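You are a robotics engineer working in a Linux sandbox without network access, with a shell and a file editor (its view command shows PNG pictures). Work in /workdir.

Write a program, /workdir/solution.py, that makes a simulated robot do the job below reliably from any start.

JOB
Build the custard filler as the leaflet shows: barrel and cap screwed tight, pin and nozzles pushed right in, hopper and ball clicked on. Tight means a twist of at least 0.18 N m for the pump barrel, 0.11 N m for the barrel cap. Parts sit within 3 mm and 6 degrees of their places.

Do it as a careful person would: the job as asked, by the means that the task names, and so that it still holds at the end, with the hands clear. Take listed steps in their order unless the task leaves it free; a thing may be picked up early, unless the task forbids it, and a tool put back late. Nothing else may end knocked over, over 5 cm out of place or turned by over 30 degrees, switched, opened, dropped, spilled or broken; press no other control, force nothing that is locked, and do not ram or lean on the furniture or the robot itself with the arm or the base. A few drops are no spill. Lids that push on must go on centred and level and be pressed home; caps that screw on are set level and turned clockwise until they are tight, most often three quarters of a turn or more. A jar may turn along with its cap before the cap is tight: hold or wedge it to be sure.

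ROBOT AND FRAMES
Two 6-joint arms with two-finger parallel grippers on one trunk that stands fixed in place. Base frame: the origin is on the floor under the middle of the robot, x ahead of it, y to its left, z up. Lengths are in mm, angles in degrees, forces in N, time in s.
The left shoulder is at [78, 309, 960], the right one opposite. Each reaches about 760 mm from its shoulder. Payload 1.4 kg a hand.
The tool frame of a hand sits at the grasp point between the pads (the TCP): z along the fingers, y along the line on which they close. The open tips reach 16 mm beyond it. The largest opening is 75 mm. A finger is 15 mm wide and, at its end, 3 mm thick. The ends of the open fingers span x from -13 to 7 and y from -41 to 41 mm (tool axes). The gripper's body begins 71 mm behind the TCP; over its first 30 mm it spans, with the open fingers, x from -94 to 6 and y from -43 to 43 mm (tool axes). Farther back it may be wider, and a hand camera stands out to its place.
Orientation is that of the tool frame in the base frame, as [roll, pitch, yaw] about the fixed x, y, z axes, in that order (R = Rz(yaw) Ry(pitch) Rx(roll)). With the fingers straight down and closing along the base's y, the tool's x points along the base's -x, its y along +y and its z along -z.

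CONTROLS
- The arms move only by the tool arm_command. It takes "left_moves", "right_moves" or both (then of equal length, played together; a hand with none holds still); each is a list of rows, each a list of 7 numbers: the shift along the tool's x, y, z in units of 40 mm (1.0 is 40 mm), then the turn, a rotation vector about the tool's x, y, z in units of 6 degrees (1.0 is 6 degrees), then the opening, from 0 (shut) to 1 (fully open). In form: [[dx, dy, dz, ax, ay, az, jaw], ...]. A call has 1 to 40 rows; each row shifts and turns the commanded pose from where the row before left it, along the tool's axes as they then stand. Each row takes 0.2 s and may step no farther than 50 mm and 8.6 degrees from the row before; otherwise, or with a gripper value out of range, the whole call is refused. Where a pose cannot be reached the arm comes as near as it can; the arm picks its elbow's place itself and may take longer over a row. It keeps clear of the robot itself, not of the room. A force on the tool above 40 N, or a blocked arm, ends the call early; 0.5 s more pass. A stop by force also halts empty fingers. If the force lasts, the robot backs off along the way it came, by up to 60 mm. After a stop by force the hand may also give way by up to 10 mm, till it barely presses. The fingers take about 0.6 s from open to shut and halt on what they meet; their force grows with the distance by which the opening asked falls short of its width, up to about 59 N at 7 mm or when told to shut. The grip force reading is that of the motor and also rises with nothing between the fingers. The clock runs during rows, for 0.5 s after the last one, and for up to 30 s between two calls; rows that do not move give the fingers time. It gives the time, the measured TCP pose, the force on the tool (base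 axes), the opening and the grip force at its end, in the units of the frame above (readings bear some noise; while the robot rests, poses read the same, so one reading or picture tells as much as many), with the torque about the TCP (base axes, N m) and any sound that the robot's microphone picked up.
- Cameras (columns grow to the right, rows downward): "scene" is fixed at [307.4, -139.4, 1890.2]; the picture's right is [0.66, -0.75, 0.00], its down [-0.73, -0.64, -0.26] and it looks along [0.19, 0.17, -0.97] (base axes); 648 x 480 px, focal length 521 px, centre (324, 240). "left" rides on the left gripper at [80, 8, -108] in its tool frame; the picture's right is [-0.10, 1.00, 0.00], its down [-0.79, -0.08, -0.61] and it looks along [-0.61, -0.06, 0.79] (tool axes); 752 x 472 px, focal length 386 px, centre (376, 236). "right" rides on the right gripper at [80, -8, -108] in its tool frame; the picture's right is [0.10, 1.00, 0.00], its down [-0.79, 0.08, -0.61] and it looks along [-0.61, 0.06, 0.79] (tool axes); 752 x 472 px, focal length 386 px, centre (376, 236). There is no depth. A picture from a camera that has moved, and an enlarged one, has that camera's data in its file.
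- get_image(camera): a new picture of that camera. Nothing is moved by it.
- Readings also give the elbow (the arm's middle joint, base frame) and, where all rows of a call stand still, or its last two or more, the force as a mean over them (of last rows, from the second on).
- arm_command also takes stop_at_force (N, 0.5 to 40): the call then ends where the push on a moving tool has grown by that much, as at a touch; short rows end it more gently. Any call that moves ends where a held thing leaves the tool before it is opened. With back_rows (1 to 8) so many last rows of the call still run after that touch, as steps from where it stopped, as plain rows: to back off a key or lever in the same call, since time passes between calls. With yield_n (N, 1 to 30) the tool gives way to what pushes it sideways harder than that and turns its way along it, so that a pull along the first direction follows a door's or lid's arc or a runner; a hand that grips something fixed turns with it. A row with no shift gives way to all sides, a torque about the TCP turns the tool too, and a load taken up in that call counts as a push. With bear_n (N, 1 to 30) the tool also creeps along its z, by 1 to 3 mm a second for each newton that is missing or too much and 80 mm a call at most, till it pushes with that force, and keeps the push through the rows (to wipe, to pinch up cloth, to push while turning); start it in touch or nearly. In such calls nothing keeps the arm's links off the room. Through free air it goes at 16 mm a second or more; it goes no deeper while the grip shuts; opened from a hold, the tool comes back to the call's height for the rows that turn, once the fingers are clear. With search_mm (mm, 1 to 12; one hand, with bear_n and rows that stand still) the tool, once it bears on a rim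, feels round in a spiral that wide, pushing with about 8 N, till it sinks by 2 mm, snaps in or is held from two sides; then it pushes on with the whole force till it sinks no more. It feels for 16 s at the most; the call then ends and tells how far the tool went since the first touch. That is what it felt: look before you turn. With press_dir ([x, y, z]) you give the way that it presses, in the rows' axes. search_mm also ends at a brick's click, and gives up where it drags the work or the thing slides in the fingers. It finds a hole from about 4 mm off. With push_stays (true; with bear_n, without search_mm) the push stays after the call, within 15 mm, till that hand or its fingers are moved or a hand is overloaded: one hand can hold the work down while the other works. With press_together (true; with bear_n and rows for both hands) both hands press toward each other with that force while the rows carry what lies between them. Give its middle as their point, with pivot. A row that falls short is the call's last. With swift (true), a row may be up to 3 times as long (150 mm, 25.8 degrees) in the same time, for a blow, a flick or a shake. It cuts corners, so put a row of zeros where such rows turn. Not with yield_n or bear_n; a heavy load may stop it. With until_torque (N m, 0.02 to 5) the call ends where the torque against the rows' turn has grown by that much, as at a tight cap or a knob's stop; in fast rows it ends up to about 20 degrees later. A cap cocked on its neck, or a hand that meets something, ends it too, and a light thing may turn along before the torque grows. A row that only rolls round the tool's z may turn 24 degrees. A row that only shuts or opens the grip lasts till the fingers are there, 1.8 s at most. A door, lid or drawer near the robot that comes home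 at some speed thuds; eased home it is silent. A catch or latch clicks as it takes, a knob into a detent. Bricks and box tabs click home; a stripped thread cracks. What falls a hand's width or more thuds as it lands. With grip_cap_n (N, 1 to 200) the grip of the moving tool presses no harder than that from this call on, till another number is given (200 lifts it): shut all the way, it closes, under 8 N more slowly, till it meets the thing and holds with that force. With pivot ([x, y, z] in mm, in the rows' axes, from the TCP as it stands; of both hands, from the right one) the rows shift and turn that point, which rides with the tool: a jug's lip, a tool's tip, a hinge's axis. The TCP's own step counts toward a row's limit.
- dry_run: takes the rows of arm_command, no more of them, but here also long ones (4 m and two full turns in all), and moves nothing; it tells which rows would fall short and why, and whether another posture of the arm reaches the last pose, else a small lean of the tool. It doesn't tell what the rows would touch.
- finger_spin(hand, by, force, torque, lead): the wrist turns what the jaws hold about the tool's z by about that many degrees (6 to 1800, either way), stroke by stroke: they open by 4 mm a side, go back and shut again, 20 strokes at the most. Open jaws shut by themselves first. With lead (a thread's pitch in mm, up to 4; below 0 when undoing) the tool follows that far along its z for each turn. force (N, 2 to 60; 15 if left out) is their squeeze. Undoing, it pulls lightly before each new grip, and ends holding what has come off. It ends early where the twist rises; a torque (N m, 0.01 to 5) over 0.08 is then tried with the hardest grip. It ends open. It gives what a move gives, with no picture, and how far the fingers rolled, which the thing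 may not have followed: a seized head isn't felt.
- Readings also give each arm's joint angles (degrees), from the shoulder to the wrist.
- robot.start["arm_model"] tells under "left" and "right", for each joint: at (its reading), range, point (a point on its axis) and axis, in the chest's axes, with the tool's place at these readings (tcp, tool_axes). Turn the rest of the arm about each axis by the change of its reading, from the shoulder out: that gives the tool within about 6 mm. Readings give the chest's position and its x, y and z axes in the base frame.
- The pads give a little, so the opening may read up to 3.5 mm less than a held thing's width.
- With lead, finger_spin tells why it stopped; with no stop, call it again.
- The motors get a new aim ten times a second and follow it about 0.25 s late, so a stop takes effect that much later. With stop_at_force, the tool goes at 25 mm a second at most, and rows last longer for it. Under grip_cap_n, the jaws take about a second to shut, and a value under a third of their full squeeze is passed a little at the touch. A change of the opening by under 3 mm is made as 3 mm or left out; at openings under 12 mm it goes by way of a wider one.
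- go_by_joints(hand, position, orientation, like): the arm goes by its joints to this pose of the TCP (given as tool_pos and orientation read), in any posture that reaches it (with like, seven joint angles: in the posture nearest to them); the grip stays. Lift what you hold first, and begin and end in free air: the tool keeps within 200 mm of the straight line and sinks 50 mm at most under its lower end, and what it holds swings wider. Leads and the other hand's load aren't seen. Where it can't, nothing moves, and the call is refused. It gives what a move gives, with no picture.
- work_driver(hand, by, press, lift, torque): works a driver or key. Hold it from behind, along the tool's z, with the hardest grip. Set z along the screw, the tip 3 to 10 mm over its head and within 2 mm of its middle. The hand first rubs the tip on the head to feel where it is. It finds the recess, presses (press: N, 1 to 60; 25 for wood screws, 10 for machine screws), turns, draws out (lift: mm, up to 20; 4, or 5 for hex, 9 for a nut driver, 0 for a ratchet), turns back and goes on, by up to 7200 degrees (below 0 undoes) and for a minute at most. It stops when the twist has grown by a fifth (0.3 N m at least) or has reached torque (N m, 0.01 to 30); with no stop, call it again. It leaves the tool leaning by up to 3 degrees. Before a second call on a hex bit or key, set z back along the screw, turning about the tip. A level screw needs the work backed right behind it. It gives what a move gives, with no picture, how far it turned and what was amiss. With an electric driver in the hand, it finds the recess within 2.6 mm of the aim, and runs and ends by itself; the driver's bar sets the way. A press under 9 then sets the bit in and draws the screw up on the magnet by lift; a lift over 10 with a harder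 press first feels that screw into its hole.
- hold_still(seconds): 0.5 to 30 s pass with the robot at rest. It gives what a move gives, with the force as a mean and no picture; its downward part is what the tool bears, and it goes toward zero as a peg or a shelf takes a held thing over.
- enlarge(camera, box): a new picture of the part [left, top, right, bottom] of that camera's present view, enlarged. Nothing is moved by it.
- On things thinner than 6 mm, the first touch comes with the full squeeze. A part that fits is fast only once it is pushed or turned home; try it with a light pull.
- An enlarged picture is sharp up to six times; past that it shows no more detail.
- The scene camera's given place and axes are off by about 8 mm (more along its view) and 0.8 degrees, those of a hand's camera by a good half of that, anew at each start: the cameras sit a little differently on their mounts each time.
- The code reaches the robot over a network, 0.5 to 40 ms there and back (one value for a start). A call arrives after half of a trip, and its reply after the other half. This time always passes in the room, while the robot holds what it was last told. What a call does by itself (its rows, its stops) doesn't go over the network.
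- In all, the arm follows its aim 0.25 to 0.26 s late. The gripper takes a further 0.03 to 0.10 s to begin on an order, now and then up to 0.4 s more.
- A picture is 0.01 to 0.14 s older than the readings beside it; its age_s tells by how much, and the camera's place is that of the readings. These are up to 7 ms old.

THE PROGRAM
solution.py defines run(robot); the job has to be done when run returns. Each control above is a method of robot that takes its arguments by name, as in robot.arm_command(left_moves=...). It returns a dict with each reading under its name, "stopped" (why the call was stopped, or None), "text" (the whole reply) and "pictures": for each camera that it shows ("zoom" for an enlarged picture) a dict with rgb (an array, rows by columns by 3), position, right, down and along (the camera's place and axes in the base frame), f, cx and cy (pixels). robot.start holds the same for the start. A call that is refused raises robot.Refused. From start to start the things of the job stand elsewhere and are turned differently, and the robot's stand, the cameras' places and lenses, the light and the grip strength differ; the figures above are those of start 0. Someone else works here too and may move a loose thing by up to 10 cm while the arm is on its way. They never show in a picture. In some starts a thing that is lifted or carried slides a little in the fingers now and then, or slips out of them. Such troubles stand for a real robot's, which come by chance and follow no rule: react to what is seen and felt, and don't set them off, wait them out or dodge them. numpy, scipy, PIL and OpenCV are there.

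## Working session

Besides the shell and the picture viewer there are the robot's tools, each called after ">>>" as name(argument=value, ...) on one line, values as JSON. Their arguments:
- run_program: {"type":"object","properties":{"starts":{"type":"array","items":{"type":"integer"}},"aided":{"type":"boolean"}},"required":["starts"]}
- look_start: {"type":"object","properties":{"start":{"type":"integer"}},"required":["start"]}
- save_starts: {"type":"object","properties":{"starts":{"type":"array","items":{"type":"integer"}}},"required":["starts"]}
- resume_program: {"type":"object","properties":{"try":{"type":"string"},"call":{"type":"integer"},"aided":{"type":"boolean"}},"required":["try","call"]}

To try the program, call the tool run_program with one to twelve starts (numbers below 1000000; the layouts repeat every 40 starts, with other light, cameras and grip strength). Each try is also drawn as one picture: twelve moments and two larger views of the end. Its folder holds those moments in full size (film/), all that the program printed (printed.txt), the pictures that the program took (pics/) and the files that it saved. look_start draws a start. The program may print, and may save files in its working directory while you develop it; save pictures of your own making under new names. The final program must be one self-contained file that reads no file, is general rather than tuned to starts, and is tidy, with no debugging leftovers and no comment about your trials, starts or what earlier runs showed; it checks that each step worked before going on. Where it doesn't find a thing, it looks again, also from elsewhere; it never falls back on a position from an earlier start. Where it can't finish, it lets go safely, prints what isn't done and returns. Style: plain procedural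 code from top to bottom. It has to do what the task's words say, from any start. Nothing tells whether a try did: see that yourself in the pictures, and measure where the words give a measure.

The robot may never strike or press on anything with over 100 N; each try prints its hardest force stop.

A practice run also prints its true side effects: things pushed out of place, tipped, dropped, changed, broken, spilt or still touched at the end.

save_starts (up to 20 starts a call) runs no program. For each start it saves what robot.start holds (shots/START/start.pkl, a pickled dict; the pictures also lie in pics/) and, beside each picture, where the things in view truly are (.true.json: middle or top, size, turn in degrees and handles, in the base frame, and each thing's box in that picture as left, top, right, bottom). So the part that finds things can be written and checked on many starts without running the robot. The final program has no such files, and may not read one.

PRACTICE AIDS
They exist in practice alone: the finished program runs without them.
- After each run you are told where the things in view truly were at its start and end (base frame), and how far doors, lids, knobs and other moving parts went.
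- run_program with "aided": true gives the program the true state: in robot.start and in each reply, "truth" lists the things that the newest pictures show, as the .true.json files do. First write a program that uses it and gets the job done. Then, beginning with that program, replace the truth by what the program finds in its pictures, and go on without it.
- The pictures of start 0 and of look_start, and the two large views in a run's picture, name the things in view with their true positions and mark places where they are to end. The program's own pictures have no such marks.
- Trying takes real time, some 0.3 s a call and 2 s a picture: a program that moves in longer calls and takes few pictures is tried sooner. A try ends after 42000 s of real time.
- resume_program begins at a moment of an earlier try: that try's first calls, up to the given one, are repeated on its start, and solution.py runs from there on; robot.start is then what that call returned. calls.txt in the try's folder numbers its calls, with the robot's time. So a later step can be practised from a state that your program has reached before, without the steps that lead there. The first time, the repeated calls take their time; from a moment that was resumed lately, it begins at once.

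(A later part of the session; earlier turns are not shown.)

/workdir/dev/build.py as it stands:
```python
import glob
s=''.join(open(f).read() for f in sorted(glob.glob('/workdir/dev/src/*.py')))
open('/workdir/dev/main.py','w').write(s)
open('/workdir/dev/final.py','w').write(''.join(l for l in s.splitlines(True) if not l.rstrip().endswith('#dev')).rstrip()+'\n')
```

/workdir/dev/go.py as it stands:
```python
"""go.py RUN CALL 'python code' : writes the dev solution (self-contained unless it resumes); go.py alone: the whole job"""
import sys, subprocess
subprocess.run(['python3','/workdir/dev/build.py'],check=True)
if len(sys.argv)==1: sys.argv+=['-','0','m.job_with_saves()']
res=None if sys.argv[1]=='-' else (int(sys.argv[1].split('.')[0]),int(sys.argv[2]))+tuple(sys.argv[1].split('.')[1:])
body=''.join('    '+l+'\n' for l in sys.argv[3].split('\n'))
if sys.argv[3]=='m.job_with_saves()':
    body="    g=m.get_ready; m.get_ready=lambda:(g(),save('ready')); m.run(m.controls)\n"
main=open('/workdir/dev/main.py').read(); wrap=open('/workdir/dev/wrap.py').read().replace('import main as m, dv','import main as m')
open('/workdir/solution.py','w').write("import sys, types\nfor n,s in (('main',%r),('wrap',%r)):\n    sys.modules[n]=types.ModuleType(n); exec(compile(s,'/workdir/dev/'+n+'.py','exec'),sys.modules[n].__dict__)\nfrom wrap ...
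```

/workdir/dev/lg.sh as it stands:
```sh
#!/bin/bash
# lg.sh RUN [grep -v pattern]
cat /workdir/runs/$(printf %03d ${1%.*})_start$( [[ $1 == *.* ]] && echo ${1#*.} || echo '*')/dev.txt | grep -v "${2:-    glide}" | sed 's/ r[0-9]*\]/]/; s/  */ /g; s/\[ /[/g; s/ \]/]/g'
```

>>> resume_program(try="069_start44", call=82, aided=true)

```text
start 44: the program ran to its end; ended at 303 s after 192 calls; force stops 0; side effects: none; picture: runs/086_start44/film.png
truly, at the start (base frame, mm): filler body middle [392.0, -331.0, 855.0], turned -137.0 degrees; valve cone middle [513.0, -99.0, 764.0], turned -137.0 degrees; seal ring middle [629.0, 11.0, 763.0], turned -137.0 degrees; valve cone middle [470.0, -141.0, 764.0], turned -137.0 degrees; seal ring middle [568.0, -48.0, 763.0], turned -137.0 degrees; return spring middle [287.0, -500.0, 767.0], turned -137.0 degrees; piston middle [553.0, -185.0, 788.0], turned -137.0 degrees; dose collar middle [236.0, -548.0, 759.0], turned -137.0 degrees; pump handle middle [214.0, -686.0, 776.0], turned -137.0 degrees; pivot pin middle [108.0, -536.0, 772.0], turned -137.0 degrees; drip catcher middle [324.0, -582.0, 761.0], turned -137.0 degrees; filling nozzle middle [211.0, -434.0, 772.0], turned -137.0 degrees; filling nozzle middle [160.0, -483.0, 772.0], turned -137.0 degrees; hopper top middle [644.0, -251.0, 767.0], turned -137.0 degrees; pump barrel middle [684.0, -61.0, 789.0], turned -137.0 degrees; barrel cap middle [619.0, -123.0, 761.0], turned -137.0 degrees
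truly, at the end (base frame, mm): filler body middle [430.0, -323.0, 855.0], turned -141.0 degrees; valve cone middle [514.0, -99.0, 764.0], turned -136.0 degrees; seal ring middle [630.0, 12.0, 763.0], turned -136.0 degrees; valve cone middle [471.0, -140.0, 764.0], turned -136.0 degrees; seal ring middle [568.0, -47.0, 763.0], turned -136.0 degrees; return spring middle [288.0, -499.0, 767.0], turned -136.0 degrees; piston middle [554.0, -185.0, 788.0], turned -136.0 degrees; dose collar middle [237.0, -548.0, 759.0], turned -136.0 degrees; pump handle middle [215.0, -685.0, 776.0], turned -136.0 degrees; pivot pin middle [109.0, -535.0, 772.0], turned -137.0 degrees; drip catcher middle [325.0, -582.0, 761.0], turned -136.0 degrees; filling nozzle middle [212.0, -434.0, 772.0], turned -136.0 degrees; filling nozzle middle [161.0, -482.0, 772.0], turned -136.0 degrees; hopper top middle [645.0, -251.0, 767.0], turned -136.0 degrees; pump barrel middle [685.0, -61.0, 789.0], turned -136.0 degrees; barrel cap middle [620.0, -123.0, 761.0], turned -136.0 degrees
```

```bash
cd /workdir/dev; ./lg.sh 86.44 cat | grep -E "room|STOP|TROUBLE" | cut -c1-150 | awk 'NR%2==0 || /end/'; python3 go.py 69.57 76 "make_room(); stand_back()"
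```

```text
[107 161s] room 6.9 0 [40.9 31.9] [-2.6 -0.9 3.3 0.2 1.1 -0.9] [-6.03 1.92 -17.19] 4.7 11.1
[115 167s] room 8.1 0 [37.9 32.5] [-3.7 2.2 3.3 0.2 1.2 -2.2] [-5.17 3.44 -15.86] 5.0 11.9
[123 173s] room 9.4 0 [36. 33.1] [-4.3 4.7 3.6 0.3 1.3 -3.] [-5.59 3.74 -15.54] 5.8 12.5
[131 179s] room 9.9 0 [30. 34.8] [-5.9 11.6 3.6 0.4 1.3 -5.6] [-5.89 4.16 -15.47] 6.6 12.8
[139 186s] room 10.0 0 [23.5 36.2] [-7.6 18.9 3.6 0.5 1.3 -8.3] [-5.54 3.58 -15.45] 7.6 12.7
[147 192s] room 7.3 1 [23.3 33.1] [-9.6 16.9 3.2 -0.1 1.3 -7.3] [-4.73 -4.62 -16.6] 6.9 11.3
[155 198s] room 8.4 1 [23.7 29.1] [-11.8 14. 2.7 -0.2 1.1 -5.9] [-5.12 -6.45 -15.58] 6.3 12.3
[163 204s] room 10.6 1 [23.6 27.4] [-12.7 13. 2.7 -0.2 1.2 -5.3] [-4.46 -8.82 -14.13] 6.6 14.0
[171 210s] room 12.6 1 [23.1 25.2] [-14.2 12.1 2.6 -0.2 1.4 -4.7] [-7.53 -9.89 -14.2] 6.8 15.1
[179 216s] room 13.7 1 [21.5 19.4] [-18.1 9.7 2.3 -0.2 1.4 -3.3] [-8.84 -10.23 -13.78] 7.2 15.6
[187 222s] room 14.0 1 [18.6 10.5] [-24. 6.4 2.3 -0.2 1.5 -1.3] [-7.2 -10.82 -13.43] 7.9 15.9
[195 229s] room 7.7 0 [19. 12.3] [-22.9 7.4 3.1 0.3 1. -1.7] [-3.1 3.46 -14.73] 8.3 10.4
[203 235s] room 8.1 0 [10.5 13.5] [-26.1 15.6 3.3 0.4 1. -5.] [-3.72 3.14 -15.47] 9.7 10.7
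[211 241s] room 8.6 0 [4.1 14.4] [-28.2 22. 3.4 0.4 1.1 -7.5] [-5.94 3.21 -16.07] 10.7 11.0
[219 247s] room 7.5 1 [3.6 13.1] [-29.1 21.7 2.8 -0. 1.2 -7.2] [-2.25 -5.7 -13.75] 10.0 10.4
[227 253s] room 10.3 1 [3.3 12.2] [-29.8 21.5 2.8 0. 1.4 -7.1] [-3.16 -8.07 -12.58] 10.3 12.4
[235 259s] room 12.7 1 [2.8 10.6] [-30.9 20.8 2.4 -0. 1.5 -6.6] [-9.87 -9.61 -13.68] 10.3 13.7
[243 265s] room 14.1 1 [1.7 6.9] [-33.4 19.7 2.4 -0. 1.6 -5.8] [-8.56 -10.35 -12.27] 10.6 14.4
[251 271s] room 14.4 1 [0.7 3.1] [-36. 18.4 2.3 0. 1.6 -4.8] [-10.33 -11.05 -12.48] 10.8 14.4
[255 275s] room 14.4 1 [6.8 9.1] [-30.2 15.8 -0.2 -0.5 0.6 -4.8] [2.36 -0.71 -1.68] 6.8 13.4
[264 282s] room 13.0 1 [-0. 1.] [-37.5 17.6 2.5 -0. 1.6 -4.3] [-6.65 -10.63 -12.48] 11.3 13.8
[270 288s] room end [-36.6 13.6 0.5 -0.7 0.6 -4.3] [-38.5 10.8 0. 0. 0. -4.] 0.857764677938571 0.9459190078117309
[270 288s] STATE room
```

>>> resume_program(try="069_start57", call=76, aided=true)

```text
start 57: the program ran to its end; ended at 252 s after 142 calls; force stops 0; side effects: none; picture: runs/087_start57/film.png
truly, at the start (base frame, mm): filler body middle [376.0, -328.0, 855.0], turned -135.0 degrees; valve cone middle [490.0, -92.0, 764.0], turned -135.0 degrees; seal ring middle [603.0, 21.0, 763.0], turned -135.0 degrees; valve cone middle [448.0, -135.0, 764.0], turned -135.0 degrees; seal ring middle [543.0, -39.0, 763.0], turned -135.0 degrees; return spring middle [275.0, -499.0, 767.0], turned -135.0 degrees; piston middle [532.0, -177.0, 788.0], turned -135.0 degrees; dose collar middle [226.0, -549.0, 759.0], turned -135.0 degrees; pump handle middle [208.0, -687.0, 776.0], turned -135.0 degrees; pivot pin middle [97.0, -541.0, 772.0], turned -135.0 degrees; drip catcher middle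 [315.0, -581.0, 761.0], turned -135.0 degrees; filling nozzle middle [197.0, -436.0, 772.0], turned -135.0 degrees; filling nozzle middle [148.0, -486.0, 772.0], turned -135.0 degrees; hopper top middle [625.0, -240.0, 767.0], turned -135.0 degrees; pump barrel middle [659.0, -49.0, 789.0], turned -135.0 degrees; barrel cap middle [596.0, -113.0, 761.0], turned -135.0 degrees
truly, at the end (base frame, mm): filler body middle [417.0, -332.0, 855.0], turned -145.0 degrees; valve cone middle [490.0, -92.0, 764.0], turned -135.0 degrees; seal ring middle [603.0, 22.0, 763.0], turned -135.0 degrees; valve cone middle [448.0, -134.0, 764.0], turned -135.0 degrees; seal ring middle [543.0, -39.0, 763.0], turned -135.0 degrees; return spring middle [276.0, -499.0, 767.0], turned -135.0 degrees; piston middle [533.0, -177.0, 788.0], turned -135.0 degrees; dose collar middle [227.0, -549.0, 759.0], turned -135.0 degrees; pump handle middle [209.0, -687.0, 776.0], turned -135.0 degrees; pivot pin middle [98.0, -540.0, 772.0], turned -135.0 degrees; drip catcher middle [315.0, -580.0, 761.0], turned -135.0 degrees; filling nozzle middle [198.0, -436.0, 772.0], turned -135.0 degrees; filling nozzle middle [149.0, -485.0, 772.0], turned -135.0 degrees; hopper top middle [625.0, -240.0, 767.0], turned -135.0 degrees; pump barrel middle [660.0, -49.0, 789.0], turned -135.0 degrees; barrel cap middle [597.0, -113.0, 761.0], turned -135.0 degrees
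```

```bash
cd /workdir/dev; ls; ls src; wc -l src/*; ./lg.sh 87.57 cat | grep "room" | tail -20
```

```text
__pycache__
all3.pkl
ba.py
ba2.py
ba3.py
base.py
body0.pkl
body0.py
body1.pkl
build.py
cal24.pkl
calls.py
cams2.pkl
col.py
data.py
drift.py
dv.py
e.py
e1.py
ed.py
ex1.py
fallen.py
final.py
fine.py
fing.py
geo.py
go.py
kerr.py
kin0.py
layout.pkl
leaf.py
lg.sh
m1.py
main.py
mont.py
montf.py
ref.py
rows.py
show.py
sm.sh
springs.pkl
src
src_v10
src_v11
src_v12
src_v13
src_v14
src_v15
src_v16
src_v17
src_v18
src_v6
src_v7
src_v8
src_v9
st.py
stiff.py
t1.py
t10.py
t11.py
t12.py
t13.py
t14.py
t15.py
t16.py
t17.py
t18.py
t19.py
t2.py
t20.py
t21.py
t22.py
t23.py
t24.py
t25.py
t26.py
t27.py
t28.py
t29.py
t3.py
t30.py
t31.py
t32.py
t33.py
t34.py
t35.py
t36.py
t37.py
t38.py
t39.py
t4.py
t40.py
t41.py
t42.py
t43.py
t44.py
t45.py
t46.py
t47.py
t48.py
t49.py
t5.py
t50.py
t51.py
t52.py
t53.py
t54.py
t55.py
t56.py
t57.py
t58.py
t6.py
t7.py
t8.py
t9.py
t_route.py
tp.py
tq.py
tr.py
ts.py
wrap.py
wt.py
zooms.sh
a_geometry.py
b_kit.py
c_vision.py
d_arm.py
e_looking.py
f_planning.py
g_handling.py
h_job.py
   225 src/a_geometry.py
    87 src/b_kit.py
   152 src/c_vision.py
   379 src/d_arm.py
   307 src/e_looking.py
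   236 src/f_planning.py
   634 src/g_handling.py
   159 src/h_job.py
  2179 total
[140 179s] room 8.2 0 [17.3 22.8] [-8. 33.1 6.9 2. -0. -11.9] [-3.42 4.83 -14.58] 8.4 10.4
[144 182s] room 9.5 0 [12. 24.2] [-8.8 38.5 7.3 2. 0. -14.2] [-6.54 3.57 -16.83] 9.7 11.7
[148 185s] room 7 1 [12.1 23.4] [-9.2 38.2 7. 1.5 0.1 -13.9] [-1.76 -3.56 -15.07] 9.1 10.2
[152 188s] room 7.6 1 [12.4 20.3] [-11.1 36.2 6.4 1.5 -0.1 -12.7] [-5.09 -4.59 -16.19] 8.3 10.7
[156 191s] room 7.7 1 [12.5 18.3] [-12.4 35.1 6.1 1.4 -0.1 -12.] [-2.32 -5.27 -13.93] 8.1 10.9
[160 194s] room 8.5 1 [12.3 17.7] [-12.9 34.6 6.2 1.4 -0. -11.8] [-5.23 -5.81 -15.37] 8.2 11.5
[164 197s] room 9.7 1 [12.2 16.9] [-13.3 34.6 6.1 1.4 0.1 -11.6] [-4.31 -6.82 -13.97] 8.4 12.4
[168 200s] room 10.9 1 [12.2 16.4] [-13.7 34.1 6.1 1.4 0.1 -11.4] [-6.62 -7.66 -14.36] 8.3 13.1
[172 203s] room 12.1 1 [12.1 15.6] [-14.2 33.6 6. 1.4 0.2 -11.2] [-8.29 -8.78 -14.75] 8.3 13.8
[176 206s] room 13.2 1 [11.9 14.3] [-15.1 33. 6. 1.4 0.2 -10.8] [-9.25 -9.38 -14.06] 8.5 14.3
[180 209s] room 14.2 1 [11.4 12.4] [-16.4 32.8 5.7 1.3 0.4 -10.3] [-8.48 -10.15 -12.78] 8.5 14.8
[184 212s] room 14.8 1 [11. 10.2] [-17.9 31.6 5.9 1.3 0.4 -9.7] [-10.14 -9.92 -13.1] 8.9 15.0
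[188 216s] room 15.0 1 [10.2 7.2] [-20. 30.6 5.8 1.3 0.4 -9.] [-8.21 -10.46 -12.8] 9.0 15.1
[192 218s] room 15.1 1 [8.9 2.7] [-23.1 29.4 5.7 1.2 0.5 -7.9] [-8.98 -10.16 -13.11] 9.3 15.3
[196 222s] room 15.0 1 [8.2 -0.3] [-25.1 28.5 6. 1.3 0.5 -7.1] [-8.28 -11.52 -12.62] 9.7 15.2
[200 225s] room 7 0 [8.1 1.1] [-24.3 29.3 6.4 1.8 -0.2 -7.6] [-1.67 2.67 -13.37] 9.8 9.1
[204 228s] room 7.5 0 [6.2 1.7] [-24.6 31.9 6.5 1.9 -0.2 -8.4] [-3.92 3.41 -15.25] 10.1 9.6
[208 231s] room 7.7 0 [0.8 2.3] [-26.2 36.8 6.9 2. -0.1 -10.5] [-2.23 2.97 -15.21] 11.2 9.9
[214 237s] room end [-23.4 36.3 4.3 1.1 -0.9 -10.5] [-29.5 27. 0. 0. 0. -10.] 0.6998389041375445 0.8224650296751226
[214 237s] STATE room
```

```bash
cd /workdir/dev; cat src/h_job.py; cat src/f_planning.py
```

```text
# ---------------------------------------------------------------- the job

def make_room():
    """Walks the body a little way off by its inlet, where the robot's own stand is too close to its front.

    The hand takes some of its weight off the board and swings it to and fro. It pivots on the two corners at its other
    end in turn, and so comes 2.7 mm back for each degree that it is left turned.
    """
    if front_ease(world['body']) > 0.4:
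        return
    inlet, middle, edges = (INLET, 0, 66), shift(-45 * Y), outline(BODY[:2], 500 * Z, 10)[0]
    goal = max((world['board'] @ middle @ twist([-np.sqrt(40 ** 2 - (2.7 * yaw) ** 2), 2.7 * yaw, 0, 0, 0, -yaw]) @ inverse(middle)
                for yaw in (2, 4, 6, 8, 10)), key=front_ease)
    hand, ends = nearer_hand(carried(goal, inlet)), [(125, -129, 0), (125, 39, 0)]
    tools = np.array([grasp_at(inlet, heading, tilt, True) for heading in range(0, 360, 10) for tilt in (6, 18, 30)])
    reach_down(hand, 'ring 1', tools, 3 * ease(hand, goal @ tools[:, None], 52, things(['body'])) - tools[:, 2, 2], 52)
    shut_jaw(hand, 60)
    height, force, corner = tool_of(hand)[2, 3], 7, 0
    try:
        for _ in range(70):
            before, here, way = tool_of(hand), carried(world['body'], inlet), (world['body'] @ turn(Z, (110, 195)[corner]))[:3, 0]
            push(hand, shift((height - before[2, 3]) * Z) @ before, here, np.outer(force - np.array([2, 1, 0, 0, 0]), way) + 17 * Z)
            world['body'] = shift((tool_of(hand) - before)[:3, 3] * [1, 1, 0]) @ world['body']
            look(hand, 'ring 1', 4)
            at = shift(-0.35 * force * way) @ world['body']  # the cameras take the arm's flex for a move of the body
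            behind = carried(inverse(goal) @ at, ends)[:, 0] - 125
            log('room', round(force, 1), corner, behind.round(1), untwist(inverse(world['board'] @ middle) @ at @ middle).round(1), arms[hand]['force'], round(tool_of(hand)[2, 3] - height, 1), round(raised(hand, force, 99), 1)); truth('none')  #dev
            if (behind.max() < 2 or length(carried(at - world['board'], -45 * Y)[:2]) > 42
                    or distance(things(['body']), carried(at, edges)).min() < 15):
                break
            force = raised(hand, force, np.clip((4 - (carried(world['body'], inlet) - here) @ way) / 2.5, -1, 1.4))
            if behind[corner] < max(behind[1 - corner] - 7, 2):
                force, corner = 7, 1 - corner
            if not arms[hand]['aim_known']:
                set_aim(hand, resting(hand))
    finally:
        relax(hand)
        open_jaw(hand, 52)
    glide(hand, shift(40 * Z) @ tool_of(hand))
    look(hand, 'ring 1', 4)
    log('room end', pretty(inverse(world['board'] @ middle) @ world['body'] @ middle), pretty(inverse(world['board'] @ middle) @ goal @ middle), front_ease(world['body']), front_ease(goal)); truth('none'); save('room')  #dev
    if front_ease(world['body']) < 0.15:
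        raise Trouble('the body still stands too close')


def ease_off():
    """Takes all strain off, and frees the hands that hold no part. Tells whether a hand has lost its part."""
    lost = False
    for hand in sorted(SIDE, key=lambda hand: not arms[hand]['held']):
        arm, name = arms[hand], arms[hand]['held']
        if arm['home']:
            continue
        relax(hand)
        set_aim(hand, resting(hand))
        if name in world['fitted']:
            let_go(hand, way_of(name))
        elif name and not holding(hand):
            lost, world['loose'][name] = True, held_pose(hand)
            let_go(hand)
        elif not name or not entered(hand, name):
            glide(hand, shift(30 * Z) @ tool_of(hand))
    for hand in SIDE:
        if arms[OTHER[hand]]['stays']:
            travel(hand, HOME)
            arms[OTHER[hand]]['stays'] = []
    return lost


def find_body_again():
    """Seeks the body with the scene camera, in case it has been moved."""
    for hand in SIDE:
        travel(hand, HOME)
    at, quality = find_body()
    moved = at @ inverse(world['body_in_scene']) @ world['board']
    if quality > 0.42:
        world['body'] = shift((moved[:3, 3] - world['board'][:3, 3]) * [1, 1, 0] + world['board'][:3, 3]) @ pose(moved[:3, :3], 0 * Z)
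    world['body_lost'] = False


def recover(name, tries):
    """Gets ready for another try at a part. After two tries with one grasp, the part is set down to be taken anew."""
    lost = ease_off()
    hand = next((hand for hand in SIDE if arms[hand]['held']), None)
    stuck = hand and kind(name)['fit'] == 'push' and entered(hand, name)
    if stuck and tries % 2 == 0:
        world['loose'][name] = held_pose(hand)
        let_go(hand, way_of(name))
    elif hand and not stuck:
        pressed = name == 'lid' and name not in world['clicked'] and entered(hand, name)
        if entered(hand, name):
            glide(hand, shift((kind(name)['entry'] + 15 - short_of(hand, name)) * Z) @ tool_of(hand), 40)
        if pressed or tries % 2 == 0:
            put_aside(hand)
        if pressed:  # a hopper that has gone down without its click has to be lifted before it can click
            world['loose']['hopper'] = world['body'] @ world['fitted'].pop('hopper')
            world['done'].remove('hopper')
    if world['body_lost'] and not stuck:
        find_body_again()
    if lost:
        if length(world['loose'][name][:2, 3] - carried(world['body'], SEATS[name])[:2]) < 25:
            world['fitted'][name] = inverse(world['body']) @ world['loose'].pop(name)
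        else:
            find_again(name, carried(world['loose'][name], kind(name)['middle']))


def build():
    """Fits the parts in the leaflet's order, with a few more tries for each where something goes wrong."""
    tries, name, troubled = dict.fromkeys(SEATS, 0), None, False
    while len(world['done']) < len(SEATS):
        try:
            if troubled:
                recover(name, tries[name])
            name, troubled = next(name for name in SEATS if name not in world['done']), False
            if not world['fitted'] and name in world['loose'] and tries[name] < 2:
                make_room()
            if name not in world['fitted']:
                put_in(name)
            else:
                check_seat(nearer_hand(carried(world['body'], SEATS[name])), name, False)
            if kind(name)['tight']:
                save('set ' + name)  #dev
                screw(name)
            world['done'].append(name)
            truth(name); save(name)  #dev
        except (Trouble, ValueError, controls.Refused) as trouble:
            log('TROUBLE', trouble, __import__('traceback').format_exc() if isinstance(trouble, ValueError) else ''); save('trouble')  #dev
            tries[name], troubled = tries[name] + 1, True
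            if tries[name] == 6:
                raise Trouble(trouble)


def stand_back():
    """Sets down what the hands hold and takes them home."""
    ease_off()
    for hand, arm in arms.items():
        if arm['held'] and entered(hand, arm['held']):
            let_go(hand, way_of(arm['held']))
        elif arm['held']:
            put_aside(hand)
    for hand, arm in arms.items():
        if not arm['home']:
            travel(hand, HOME)


def run(robot):
    global controls
    controls = robot
    world.clear()
    world['done'] = []
    try:
        try:
            get_ready()
            build()
        finally:
            stand_back()
    except (Trouble, robot.Refused) as trouble:
        print('Stopped: %s.' % trouble)
    missing = [name for name in SEATS if name not in world['done']]
    print('Not done: %s.' % ', '.join(missing) if missing else 'The custard filler is built.')
# ---------------------------------------------------------------- choosing grasps

FINGERTIP, FINGER_CORNER = np.array([1, 0, 15.0]), np.array([7, 0, 15.5])
PLATE_SPOTS = [(x, y, 12) for y in (-115, -60) for x in (-105, -70, -40, -15)]

# The leaflet's order, and each part's seat in the body's frame.
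SEATS = {'ring 1': (INLET, 0, 61.5), 'ring 2': (PUMP, 0, 61.5), 'cone 1': (INLET, 0, 70), 'cone 2': (PUMP, 0, 70),
         'barrel': (PUMP, 0, 69.5), 'spring': (PUMP, 0, 82), 'piston': (PUMP, 0, 112), 'cap': (PUMP, 0, 135),
         'collar': (PUMP, 0, 153), 'handle': (0, 0, 194), 'pin': (0, -15.7, 194), 'ball': (118.2, 0, 202),
         'tray': (60, -92, 12), 'nozzle 1': (35, -56, 43.6), 'nozzle 2': (85, -56, 43.6),
         'hopper': (INLET, 0, 69.5), 'lid': (INLET, 0, 171)}

# pinches: where the lowest corner of the fingers may take the part. headings: which way they may point in its frame.
# steepest: how far they may tilt. width: across the pinch. squeeze: the grip's force.
# entry: how far from its seat the part comes to the mouth. lean: how it leans there. step: how far aside it tries
# if it sticks there. bite: how far past the mouth it counts as inside. play: how far off its line it may then seem.
# drop: how far from its seat it is let go. mate: the part that it goes into or onto.
# fit: whether it is loose, pushed in or pressed till it snaps. tight: the twist that it is screwed to.
HANDLING = {
    'ring': dict(pinches=[(x, 0, 6.5) for x in (-21, 21)], width=6, squeeze=12, entry=20.5, lean=8, bite=1.8, drop=15),
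    'cone': dict(pinches=[(0, 0, 14)], width=12, squeeze=20, entry=12, drop=1),
    'barrel': dict(pinches=[(0, 0, 50)], width=44, squeeze=20, entry=12.5, drop=6, tight=0.18),
    'spring': dict(pinches=[(0, 0, 17)], width=32, squeeze=10, entry=63, bite=8, play=8, step=2.8, drop=49,
                   mate='barrel'),
    'piston': dict(pinches=[(0, 0, 52)], width=12, squeeze=25, entry=33, play=5, step=2, drop=2, mate='barrel'),
    'cap': dict(pinches=[(0, 0, 3)], width=55.5, squeeze=25, entry=36, play=13, drop=6, mate='piston', tight=0.11),
    'collar': dict(pinches=[(0, 0, 3)], width=26, squeeze=25, entry=32, play=13, drop=3, mate='piston'),
    'handle': dict(pinches=[(118.3, 0, 9.5)], headings=(70, 90, 110, 250, 270, 290), width=8, squeeze=60, entry=20,
                   lean=10, play=12, drop=0),
    'pin': dict(pinches=[(0, 2.2, -4.5)], steepest=34, width=17.5, squeeze=60, entry=42, drop=14, fit='push'),
    'ball': dict(pinches=[(0, 0, 4)], width=32, squeeze=60, entry=16, bite=2.5, play=6, drop=0.5, mate='handle',
                 fit='snap'),
    'tray': dict(pinches=[(x, 0, 7) for x in (-48.7, 48.7)], headings=(90, 270), width=2.4, squeeze=30, entry=5,
                 lean=7, play=5, drop=1),
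    'nozzle': dict(pinches=[(0, -10.5, -7)], width=19.8, squeeze=60, entry=23, lean=8, bite=0.2, play=2.6, drop=0, fit='push'),
    'hopper': dict(pinches=[(x, 0, 86) for x in (-50.7, 50.7)], steepest=66, width=3.4, squeeze=40, entry=12.5, drop=1.5),
    # The hopper only clicks on under a push along its middle, which it gets through the lid's knob.
    'lid': dict(pinches=[(0, 0, 15)], width=23, squeeze=30, entry=8, play=5, drop=1, mate='hopper', fit='snap'),
}


# The handle has play in its fork, the ball moves it, and the tray has play in its frame: how well they are centred.
TOLERANCES = dict(handle=(1.6, 3, 2), ball=(9, 1.2, 2.5), tray=(1.4, 1.4, 2))

# For parts that lie awkwardly: where the middle of the pads may take them, and how far they may lean when set upright.
RESCUES = dict(hopper=([(x, 0, 99) for x in (-50.7, 50.7)], 10), handle=([(118.3, 0, 16)], 30), collar=([(0, 0, 7)], 45),
               cone=([(0, 0, 18)], 30), pin=([(0, -7, 0)], 0), nozzle=([(0, -8, 0)], 0), piston=([(0, 0, 50)], 30),
               spring=([(0, 0, 18)], 33), barrel=([(0, 0, 52)], 20))


def grasp_at(pinch, heading, tilt, upright):
    """The tool's pose for a pinch. The more the fingers are tilted, the deeper they take an upright part."""
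    tool = pointing(heading, tilt) @ shift(-FINGERTIP - upright * np.clip((tilt - 10) / 5, 0, 6) * X)
    return shift(pinch - Z * carried(tool, FINGER[0])[:, 2].min()) @ tool


for key, part in KIT.items():
    part.update(headings=(90,), steepest=54, lean=0, bite=4, play=3.5, step=1.2, mate=None, fit='loose', tight=0)
    part.update(HANDLING[key], way=Y if part['axis'] is Y else -Z)
    ways = list(itertools.product(part['pinches'], part['headings'], range(-22 if part['axis'] is Y else -2, part['steepest'] + 1, 4)))
    part['grasps'] = np.array([grasp_at(*way, part['axis'] is not Y) for way in ways])
    part['slant'] = np.array([abs(tilt - 20) / 150 for _, _, tilt in ways])
    # Steep fingers lie along the hopper's round rim as a chord. They only serve to fetch it from far off.
    part['steep'] = np.array([max(0, tilt - 34) * (key == 'hopper') for _, _, tilt in ways])
    part['grasps'] = shift(np.outer(part['steep'], [0, 0.6, 0.25])) @ part['grasps']
    if part['axis'] is Y:
        part['turns'] = turn(Y, np.arange(-60, 61, 5))
    else:
        part['turns'] = turn(Z, np.arange(0, 360, 6 if part['axis'] is Z else 180 if key == 'tray' else 360))
    if key in ('spring', 'collar', 'barrel'):  # both ends are alike
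        flip = shift((part['edges'][:, 2].min() + part['edges'][:, 2].max()) * Z) @ turn(X, 180)
        part['turns'] = np.vstack([part['turns'], part['turns'] @ flip])
    if key in RESCUES:
        pads, most = RESCUES[key]
        tilts = range(-40, 41, 10) if key == 'hopper' else range(-130, 131, 10)
        ways = list(itertools.product(pads, (90,) if part['axis'] is Z else (90, 270), tilts))
        part['rescues'] = np.array([shift(pad) @ pointing(*way) @ shift([-1, 0, -11]) for pad, *way in ways])
        leans = turn(part['rescues'][:, :3, 1] * np.array([[np.clip(tilt - np.clip(tilt, -10, 30), -most, most)]
                                                           for _, _, tilt in ways]))
        part['leans'] = np.array([inverse(part['foot']) @ grounded(part, lean) for lean in leans])


def ease(hand, tools, gap, shape):
    """How well the arm can pass through each row of tool poses: above 0 if it can, and about 1 if with ease."""
    joints = joints_for(hand, tools)
    room = np.minimum((room_in_joints(joints) - 2) / 18, (joints[..., 2] - 22) / 45).min(-1)  # a bent elbow is steadier
    free, possible = np.full(room.shape, -1.0), (room > 0) & (tools[..., 0, 2, 2] < -0.25)
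    if possible.any():
        gaps = clearance(hand, joints[possible].reshape(-1, 6), gap, shape, touch=True)
        free[possible] = (gaps.reshape(possible.sum(), -1).min(1) - 2) / 12
    return np.minimum(room, free).clip(None, 1) + 0.03 * (room + free).clip(None, 5) * (np.minimum(room, free) > 0)


def pushing_hand():
    """The hand on the pump's side. It pushes the pin and the nozzles in, and leaves the free plate to the other."""
    return max(SIDE, key=lambda hand: SIDE[hand] * world['body'][1, 0])


def touches(spots):
    """The tool's poses, in the body's frame, in which the free hand's shut fingers bear on some spots, and their eases."""
    tools = np.array([shift(spot) @ pointing(*way) @ shift(-FINGER_CORNER)
                      for spot, *way in itertools.product(spots, range(-60, 241, 10), (0, 15, 30, 38, 45))])
    eases, overhead = (ease(OTHER[pushing_hand()], shift(np.outer(heights, Z)) @ world['body'] @ tools[:, None], 0, things())
                       for heights in ([0, 30], [70, 110]))
    return tools, np.where(eases > 0, eases * (0.8 + 0.2 * overhead.clip(-1, 1)), -9)


def helper_aside():
    """The shape of the free hand's arm when it holds the plate's corner, with a margin, and the ease of that hold."""
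    helper, (holds, eases) = OTHER[pushing_hand()], touches(PLATE_SPOTS[:1])
    best = np.argmax(2 * eases.clip(None, 0.7) + holds[:, 0, 2])
    return arm_shape(helper, joints_for(helper, world['body'] @ holds[best]), 0, 20), eases[best]


def sight_of_body(hand, tools):
    """For each pose of the tool: how much of the body lies in the field of the hand's camera."""
    local = inverse(tools @ arms[hand]['mount']) @ world['body'] @ np.c_[BODY_INSIDE, np.ones(len(BODY_INSIDE))].T
    return (np.abs(local[..., :2, :]) < local[..., 2:3, :] * [[0.97], [0.61]]).all(-2).mean(-1)


def reach(name, at, seated=False, grasps=None):
    """For each hand and grasp: the ease of holding a part at a pose, and that pose with the part turned for it."""
    part = kind(name)
    steps = np.outer([part['drop'], part['entry'] + 10], -at[:3, :3] @ part['way']) if seated else np.outer([0, 45], Z)
    poses, shape = at @ part['turns'], things([name])
    tools = shift(steps) @ (poses @ (part['grasps'] if grasps is None else grasps)[:, None])[:, :, None]
    most = np.inf
    if seated and part['fit'] == 'push':  # one hand pushes, and leaves the other room to hold the body
        helper, room = helper_aside()
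        shape, most = shape + helper, [[[1.5 * room if hand == pushing_hand() else -1]] for hand in SIDE]
    elif seated and name in ('hopper', 'lid'):  # from so high up, the camera easily looks past the body
        most = [0.25 + 4.5 * sight_of_body(hand, tools[:, :, 1]) for hand in SIDE]
    eases = np.array([ease(hand, tools, min(75, part['width'] + (8 if seated else 18)), shape) for hand in SIDE])
    eases = np.minimum(eases, most)
    if seated:
        eases[:, part['steep'] > 0] = -1
    level = 1 - np.abs(tools[:, :, 0, 2, 1]) * (0.4 if seated else 0.8)
    eases = np.where(eases > 0, eases * level, -1)
    return eases.max(-1), poses[eases.argmax(-1)]


def best_grasp(name, source, target):
    """Of two reaches: the least ease, the hand, the tool's pose in the part's frame, and the part's two poses."""
    least = np.minimum(source[0], target[0])
    worth = np.where(least > 0, least + 0.2 * (source[0] + target[0]) - kind(name)['slant'] - kind(name)['steep'] / 15, -9)
    k = np.unravel_index(worth.argmax(), worth.shape)
    return least[k], list(SIDE)[k[0]], kind(name)['grasps'][k[1]], source[1][k], target[1][k]


def free_places(name, lies=(), yaws=(-20, 0, 20)):
    """Poses on the board where a part could be set down, upright or lying in one of the given ways."""
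    part = kind(name)
    taken, cradles = (placed(shape, inverse(world['board'])) for shape in (things([name]), world['cradles']))

    def room(poses):
        skins = np.array([carried(at, part['skin']) for at in poses])
        return np.min([distance(taken, skins) - 15, distance(cradles, skins) - 28,
                       -distance([BOARD], skins * [1, 1, 0] - 50 * Z)], (0, 2))

    spots = np.mgrid[-440:460:20, -160:130:20, 0:1].reshape(3, -1).T
    spots = spots[peaks(spots, room(shift(spots) @ part['foot']), 60, 20)]
    poses = np.array([shift(spot) @ turn(Z, yaw) @ lie for spot in spots for lie in (part['foot'], *lies)
                      for yaw in ((0,) if part['axis'] is Z and lie[2, 2] > 0.9 else yaws)]).reshape(-1, 4, 4)
    return world['board'] @ poses[room(poses) > -5] if len(poses) else poses


def plan_rescue(name, target):
    """For a part that lies awkwardly: chooses the first of up to three moves after which a grasp takes it to its seat."""
    part = kind(name)
    source = reach(name, world['loose'][name], grasps=part['rescues'])
    for places in (free_places(name), free_places(name, [lie for lie in part['lies'] if lie[2, 2] < 0.9], range(0, 360, 30))):
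        upright = places[:, 2, 2] > 0.9
        leans = np.where(upright[:, None, None, None], part['leans'], np.eye(4))
        takes = np.array([reach(name, place, grasps=part['rescues'])[0] for place in places])
        leaves = [reach(name, place, grasps=lean @ part['rescues']) for place, lean in zip(places, leans)]
        eases = np.array([leave[0] for leave in leaves]) * (1 - 0.5 * length(leans[:, None, :, :2, 2]))
        onward = np.array([best_grasp(name, reach(name, place), target)[0] if good else -1
                           for place, good in zip(places, upright)])
        for _ in range(3):
            worth = np.minimum(np.minimum(source[0], eases), onward[:, None, None]) + 0.02 * (source[0] + eases)
            place, *k = np.unravel_index(worth.argmax(), worth.shape)
            if worth.max() > 0.12:
                log('  rescue', name, _, worth.max().round(2), k, pretty(inverse(world['board']) @ places[place]))  #dev
                return (list(SIDE)[k[0]], part['rescues'][k[1]], source[1][k[0], k[1]], inverse(leans[place, k[1]]),
                        leaves[place][1][k[0], k[1]])
            onward = np.minimum(np.minimum(takes[:, None], eases).max((2, 3)), onward).max(1)
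    return None


def plan(name, goal):
    """Chooses how to take a part to its seat or, where no one grasp does that well, to a free place on the way.

    Gives the hand, the grasp, the part's pose for it, a change of the part's frame that makes it fit where it is to go,
    and the free place or None. Gives None if the part is out of reach.
    """
    source, target = reach(name, world['loose'][name]), reach(name, goal, True)
    least, *choice, end = best_grasp(name, source, target)
    best = 3 * least, *choice, inverse(end) @ goal, None
    for place in free_places(name) if least < 0.25 and source[0].max() > 0 else ():
        between = reach(name, place)
        first, *choice, end = best_grasp(name, source, between)
        second = best_grasp(name, between, target)[0]
        worth = min(first, second) + 0.2 * second - length(place[:3, 3] - world['loose'][name][:3, 3]) / 2000
        best = max(best, (worth if min(first, second) > 0 else -1, *choice, np.eye(4), end), key=lambda result: result[0])
    log('  grasp', name, best[1], 'tilt', round(np.degrees(np.arccos(-best[2][2, 2]))), round(best[0], 2), best[-1] is None) if best[0] > 0 else 0  #dev
    return best[1:] if best[0] > 0 else plan_rescue(name, target) if 'rescues' in kind(name) else None


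def front_ease(body):
    """With the body at a pose: the ease of fitting the hardest of the parts that go in from the front."""
    kept, names, eases = dict(world), list(SEATS), []
    for name in (name for name in names if kind(name)['way'] is Y):
        world.update(body=body, loose={}, fitted={before: shift(SEATS[before]) for before in names[:names.index(name)]})
        eases.append(reach(name, body @ shift(SEATS[name]), True)[0].max())
    world.update(kept)
    return min(eases)


def plan_strokes(name):
    """Chooses the hand and the grasp that can turn a fitted part farthest. Gives the tool's poses in the part's frame."""
    post = placed([box(-24, 21, -25, 25, 61, 215)], world['body'])  # with a margin, since the body turns if it is brushed
    part, shape, best = kind(name), things([name]) + post, (0, None, [])
    holds = turn(Z, np.arange(354, -1, -6)) @ part['grasps'][:, None]
    for hand in SIDE:
        tools = (world['body'] @ shift(SEATS[name]) @ holds)[:, :, None]
        for row, eases in zip(holds, ease(hand, tools, part['width'] + 10, shape)):
            first = eases.argmin()
            for good, run in itertools.groupby(np.roll(np.arange(len(row)), -first), lambda k: eases[k] > 0.3):
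                run = list(run)
                best = max(best, (good * eases[run].clip(0, 0.7).sum(), hand, row[run]), key=lambda result: result[0])
    if len(best[2]) < 4:
        raise Trouble('there is no room to turn the %s' % name)
    return best[1:]


VERBOSE = True; log = print  #dev
```

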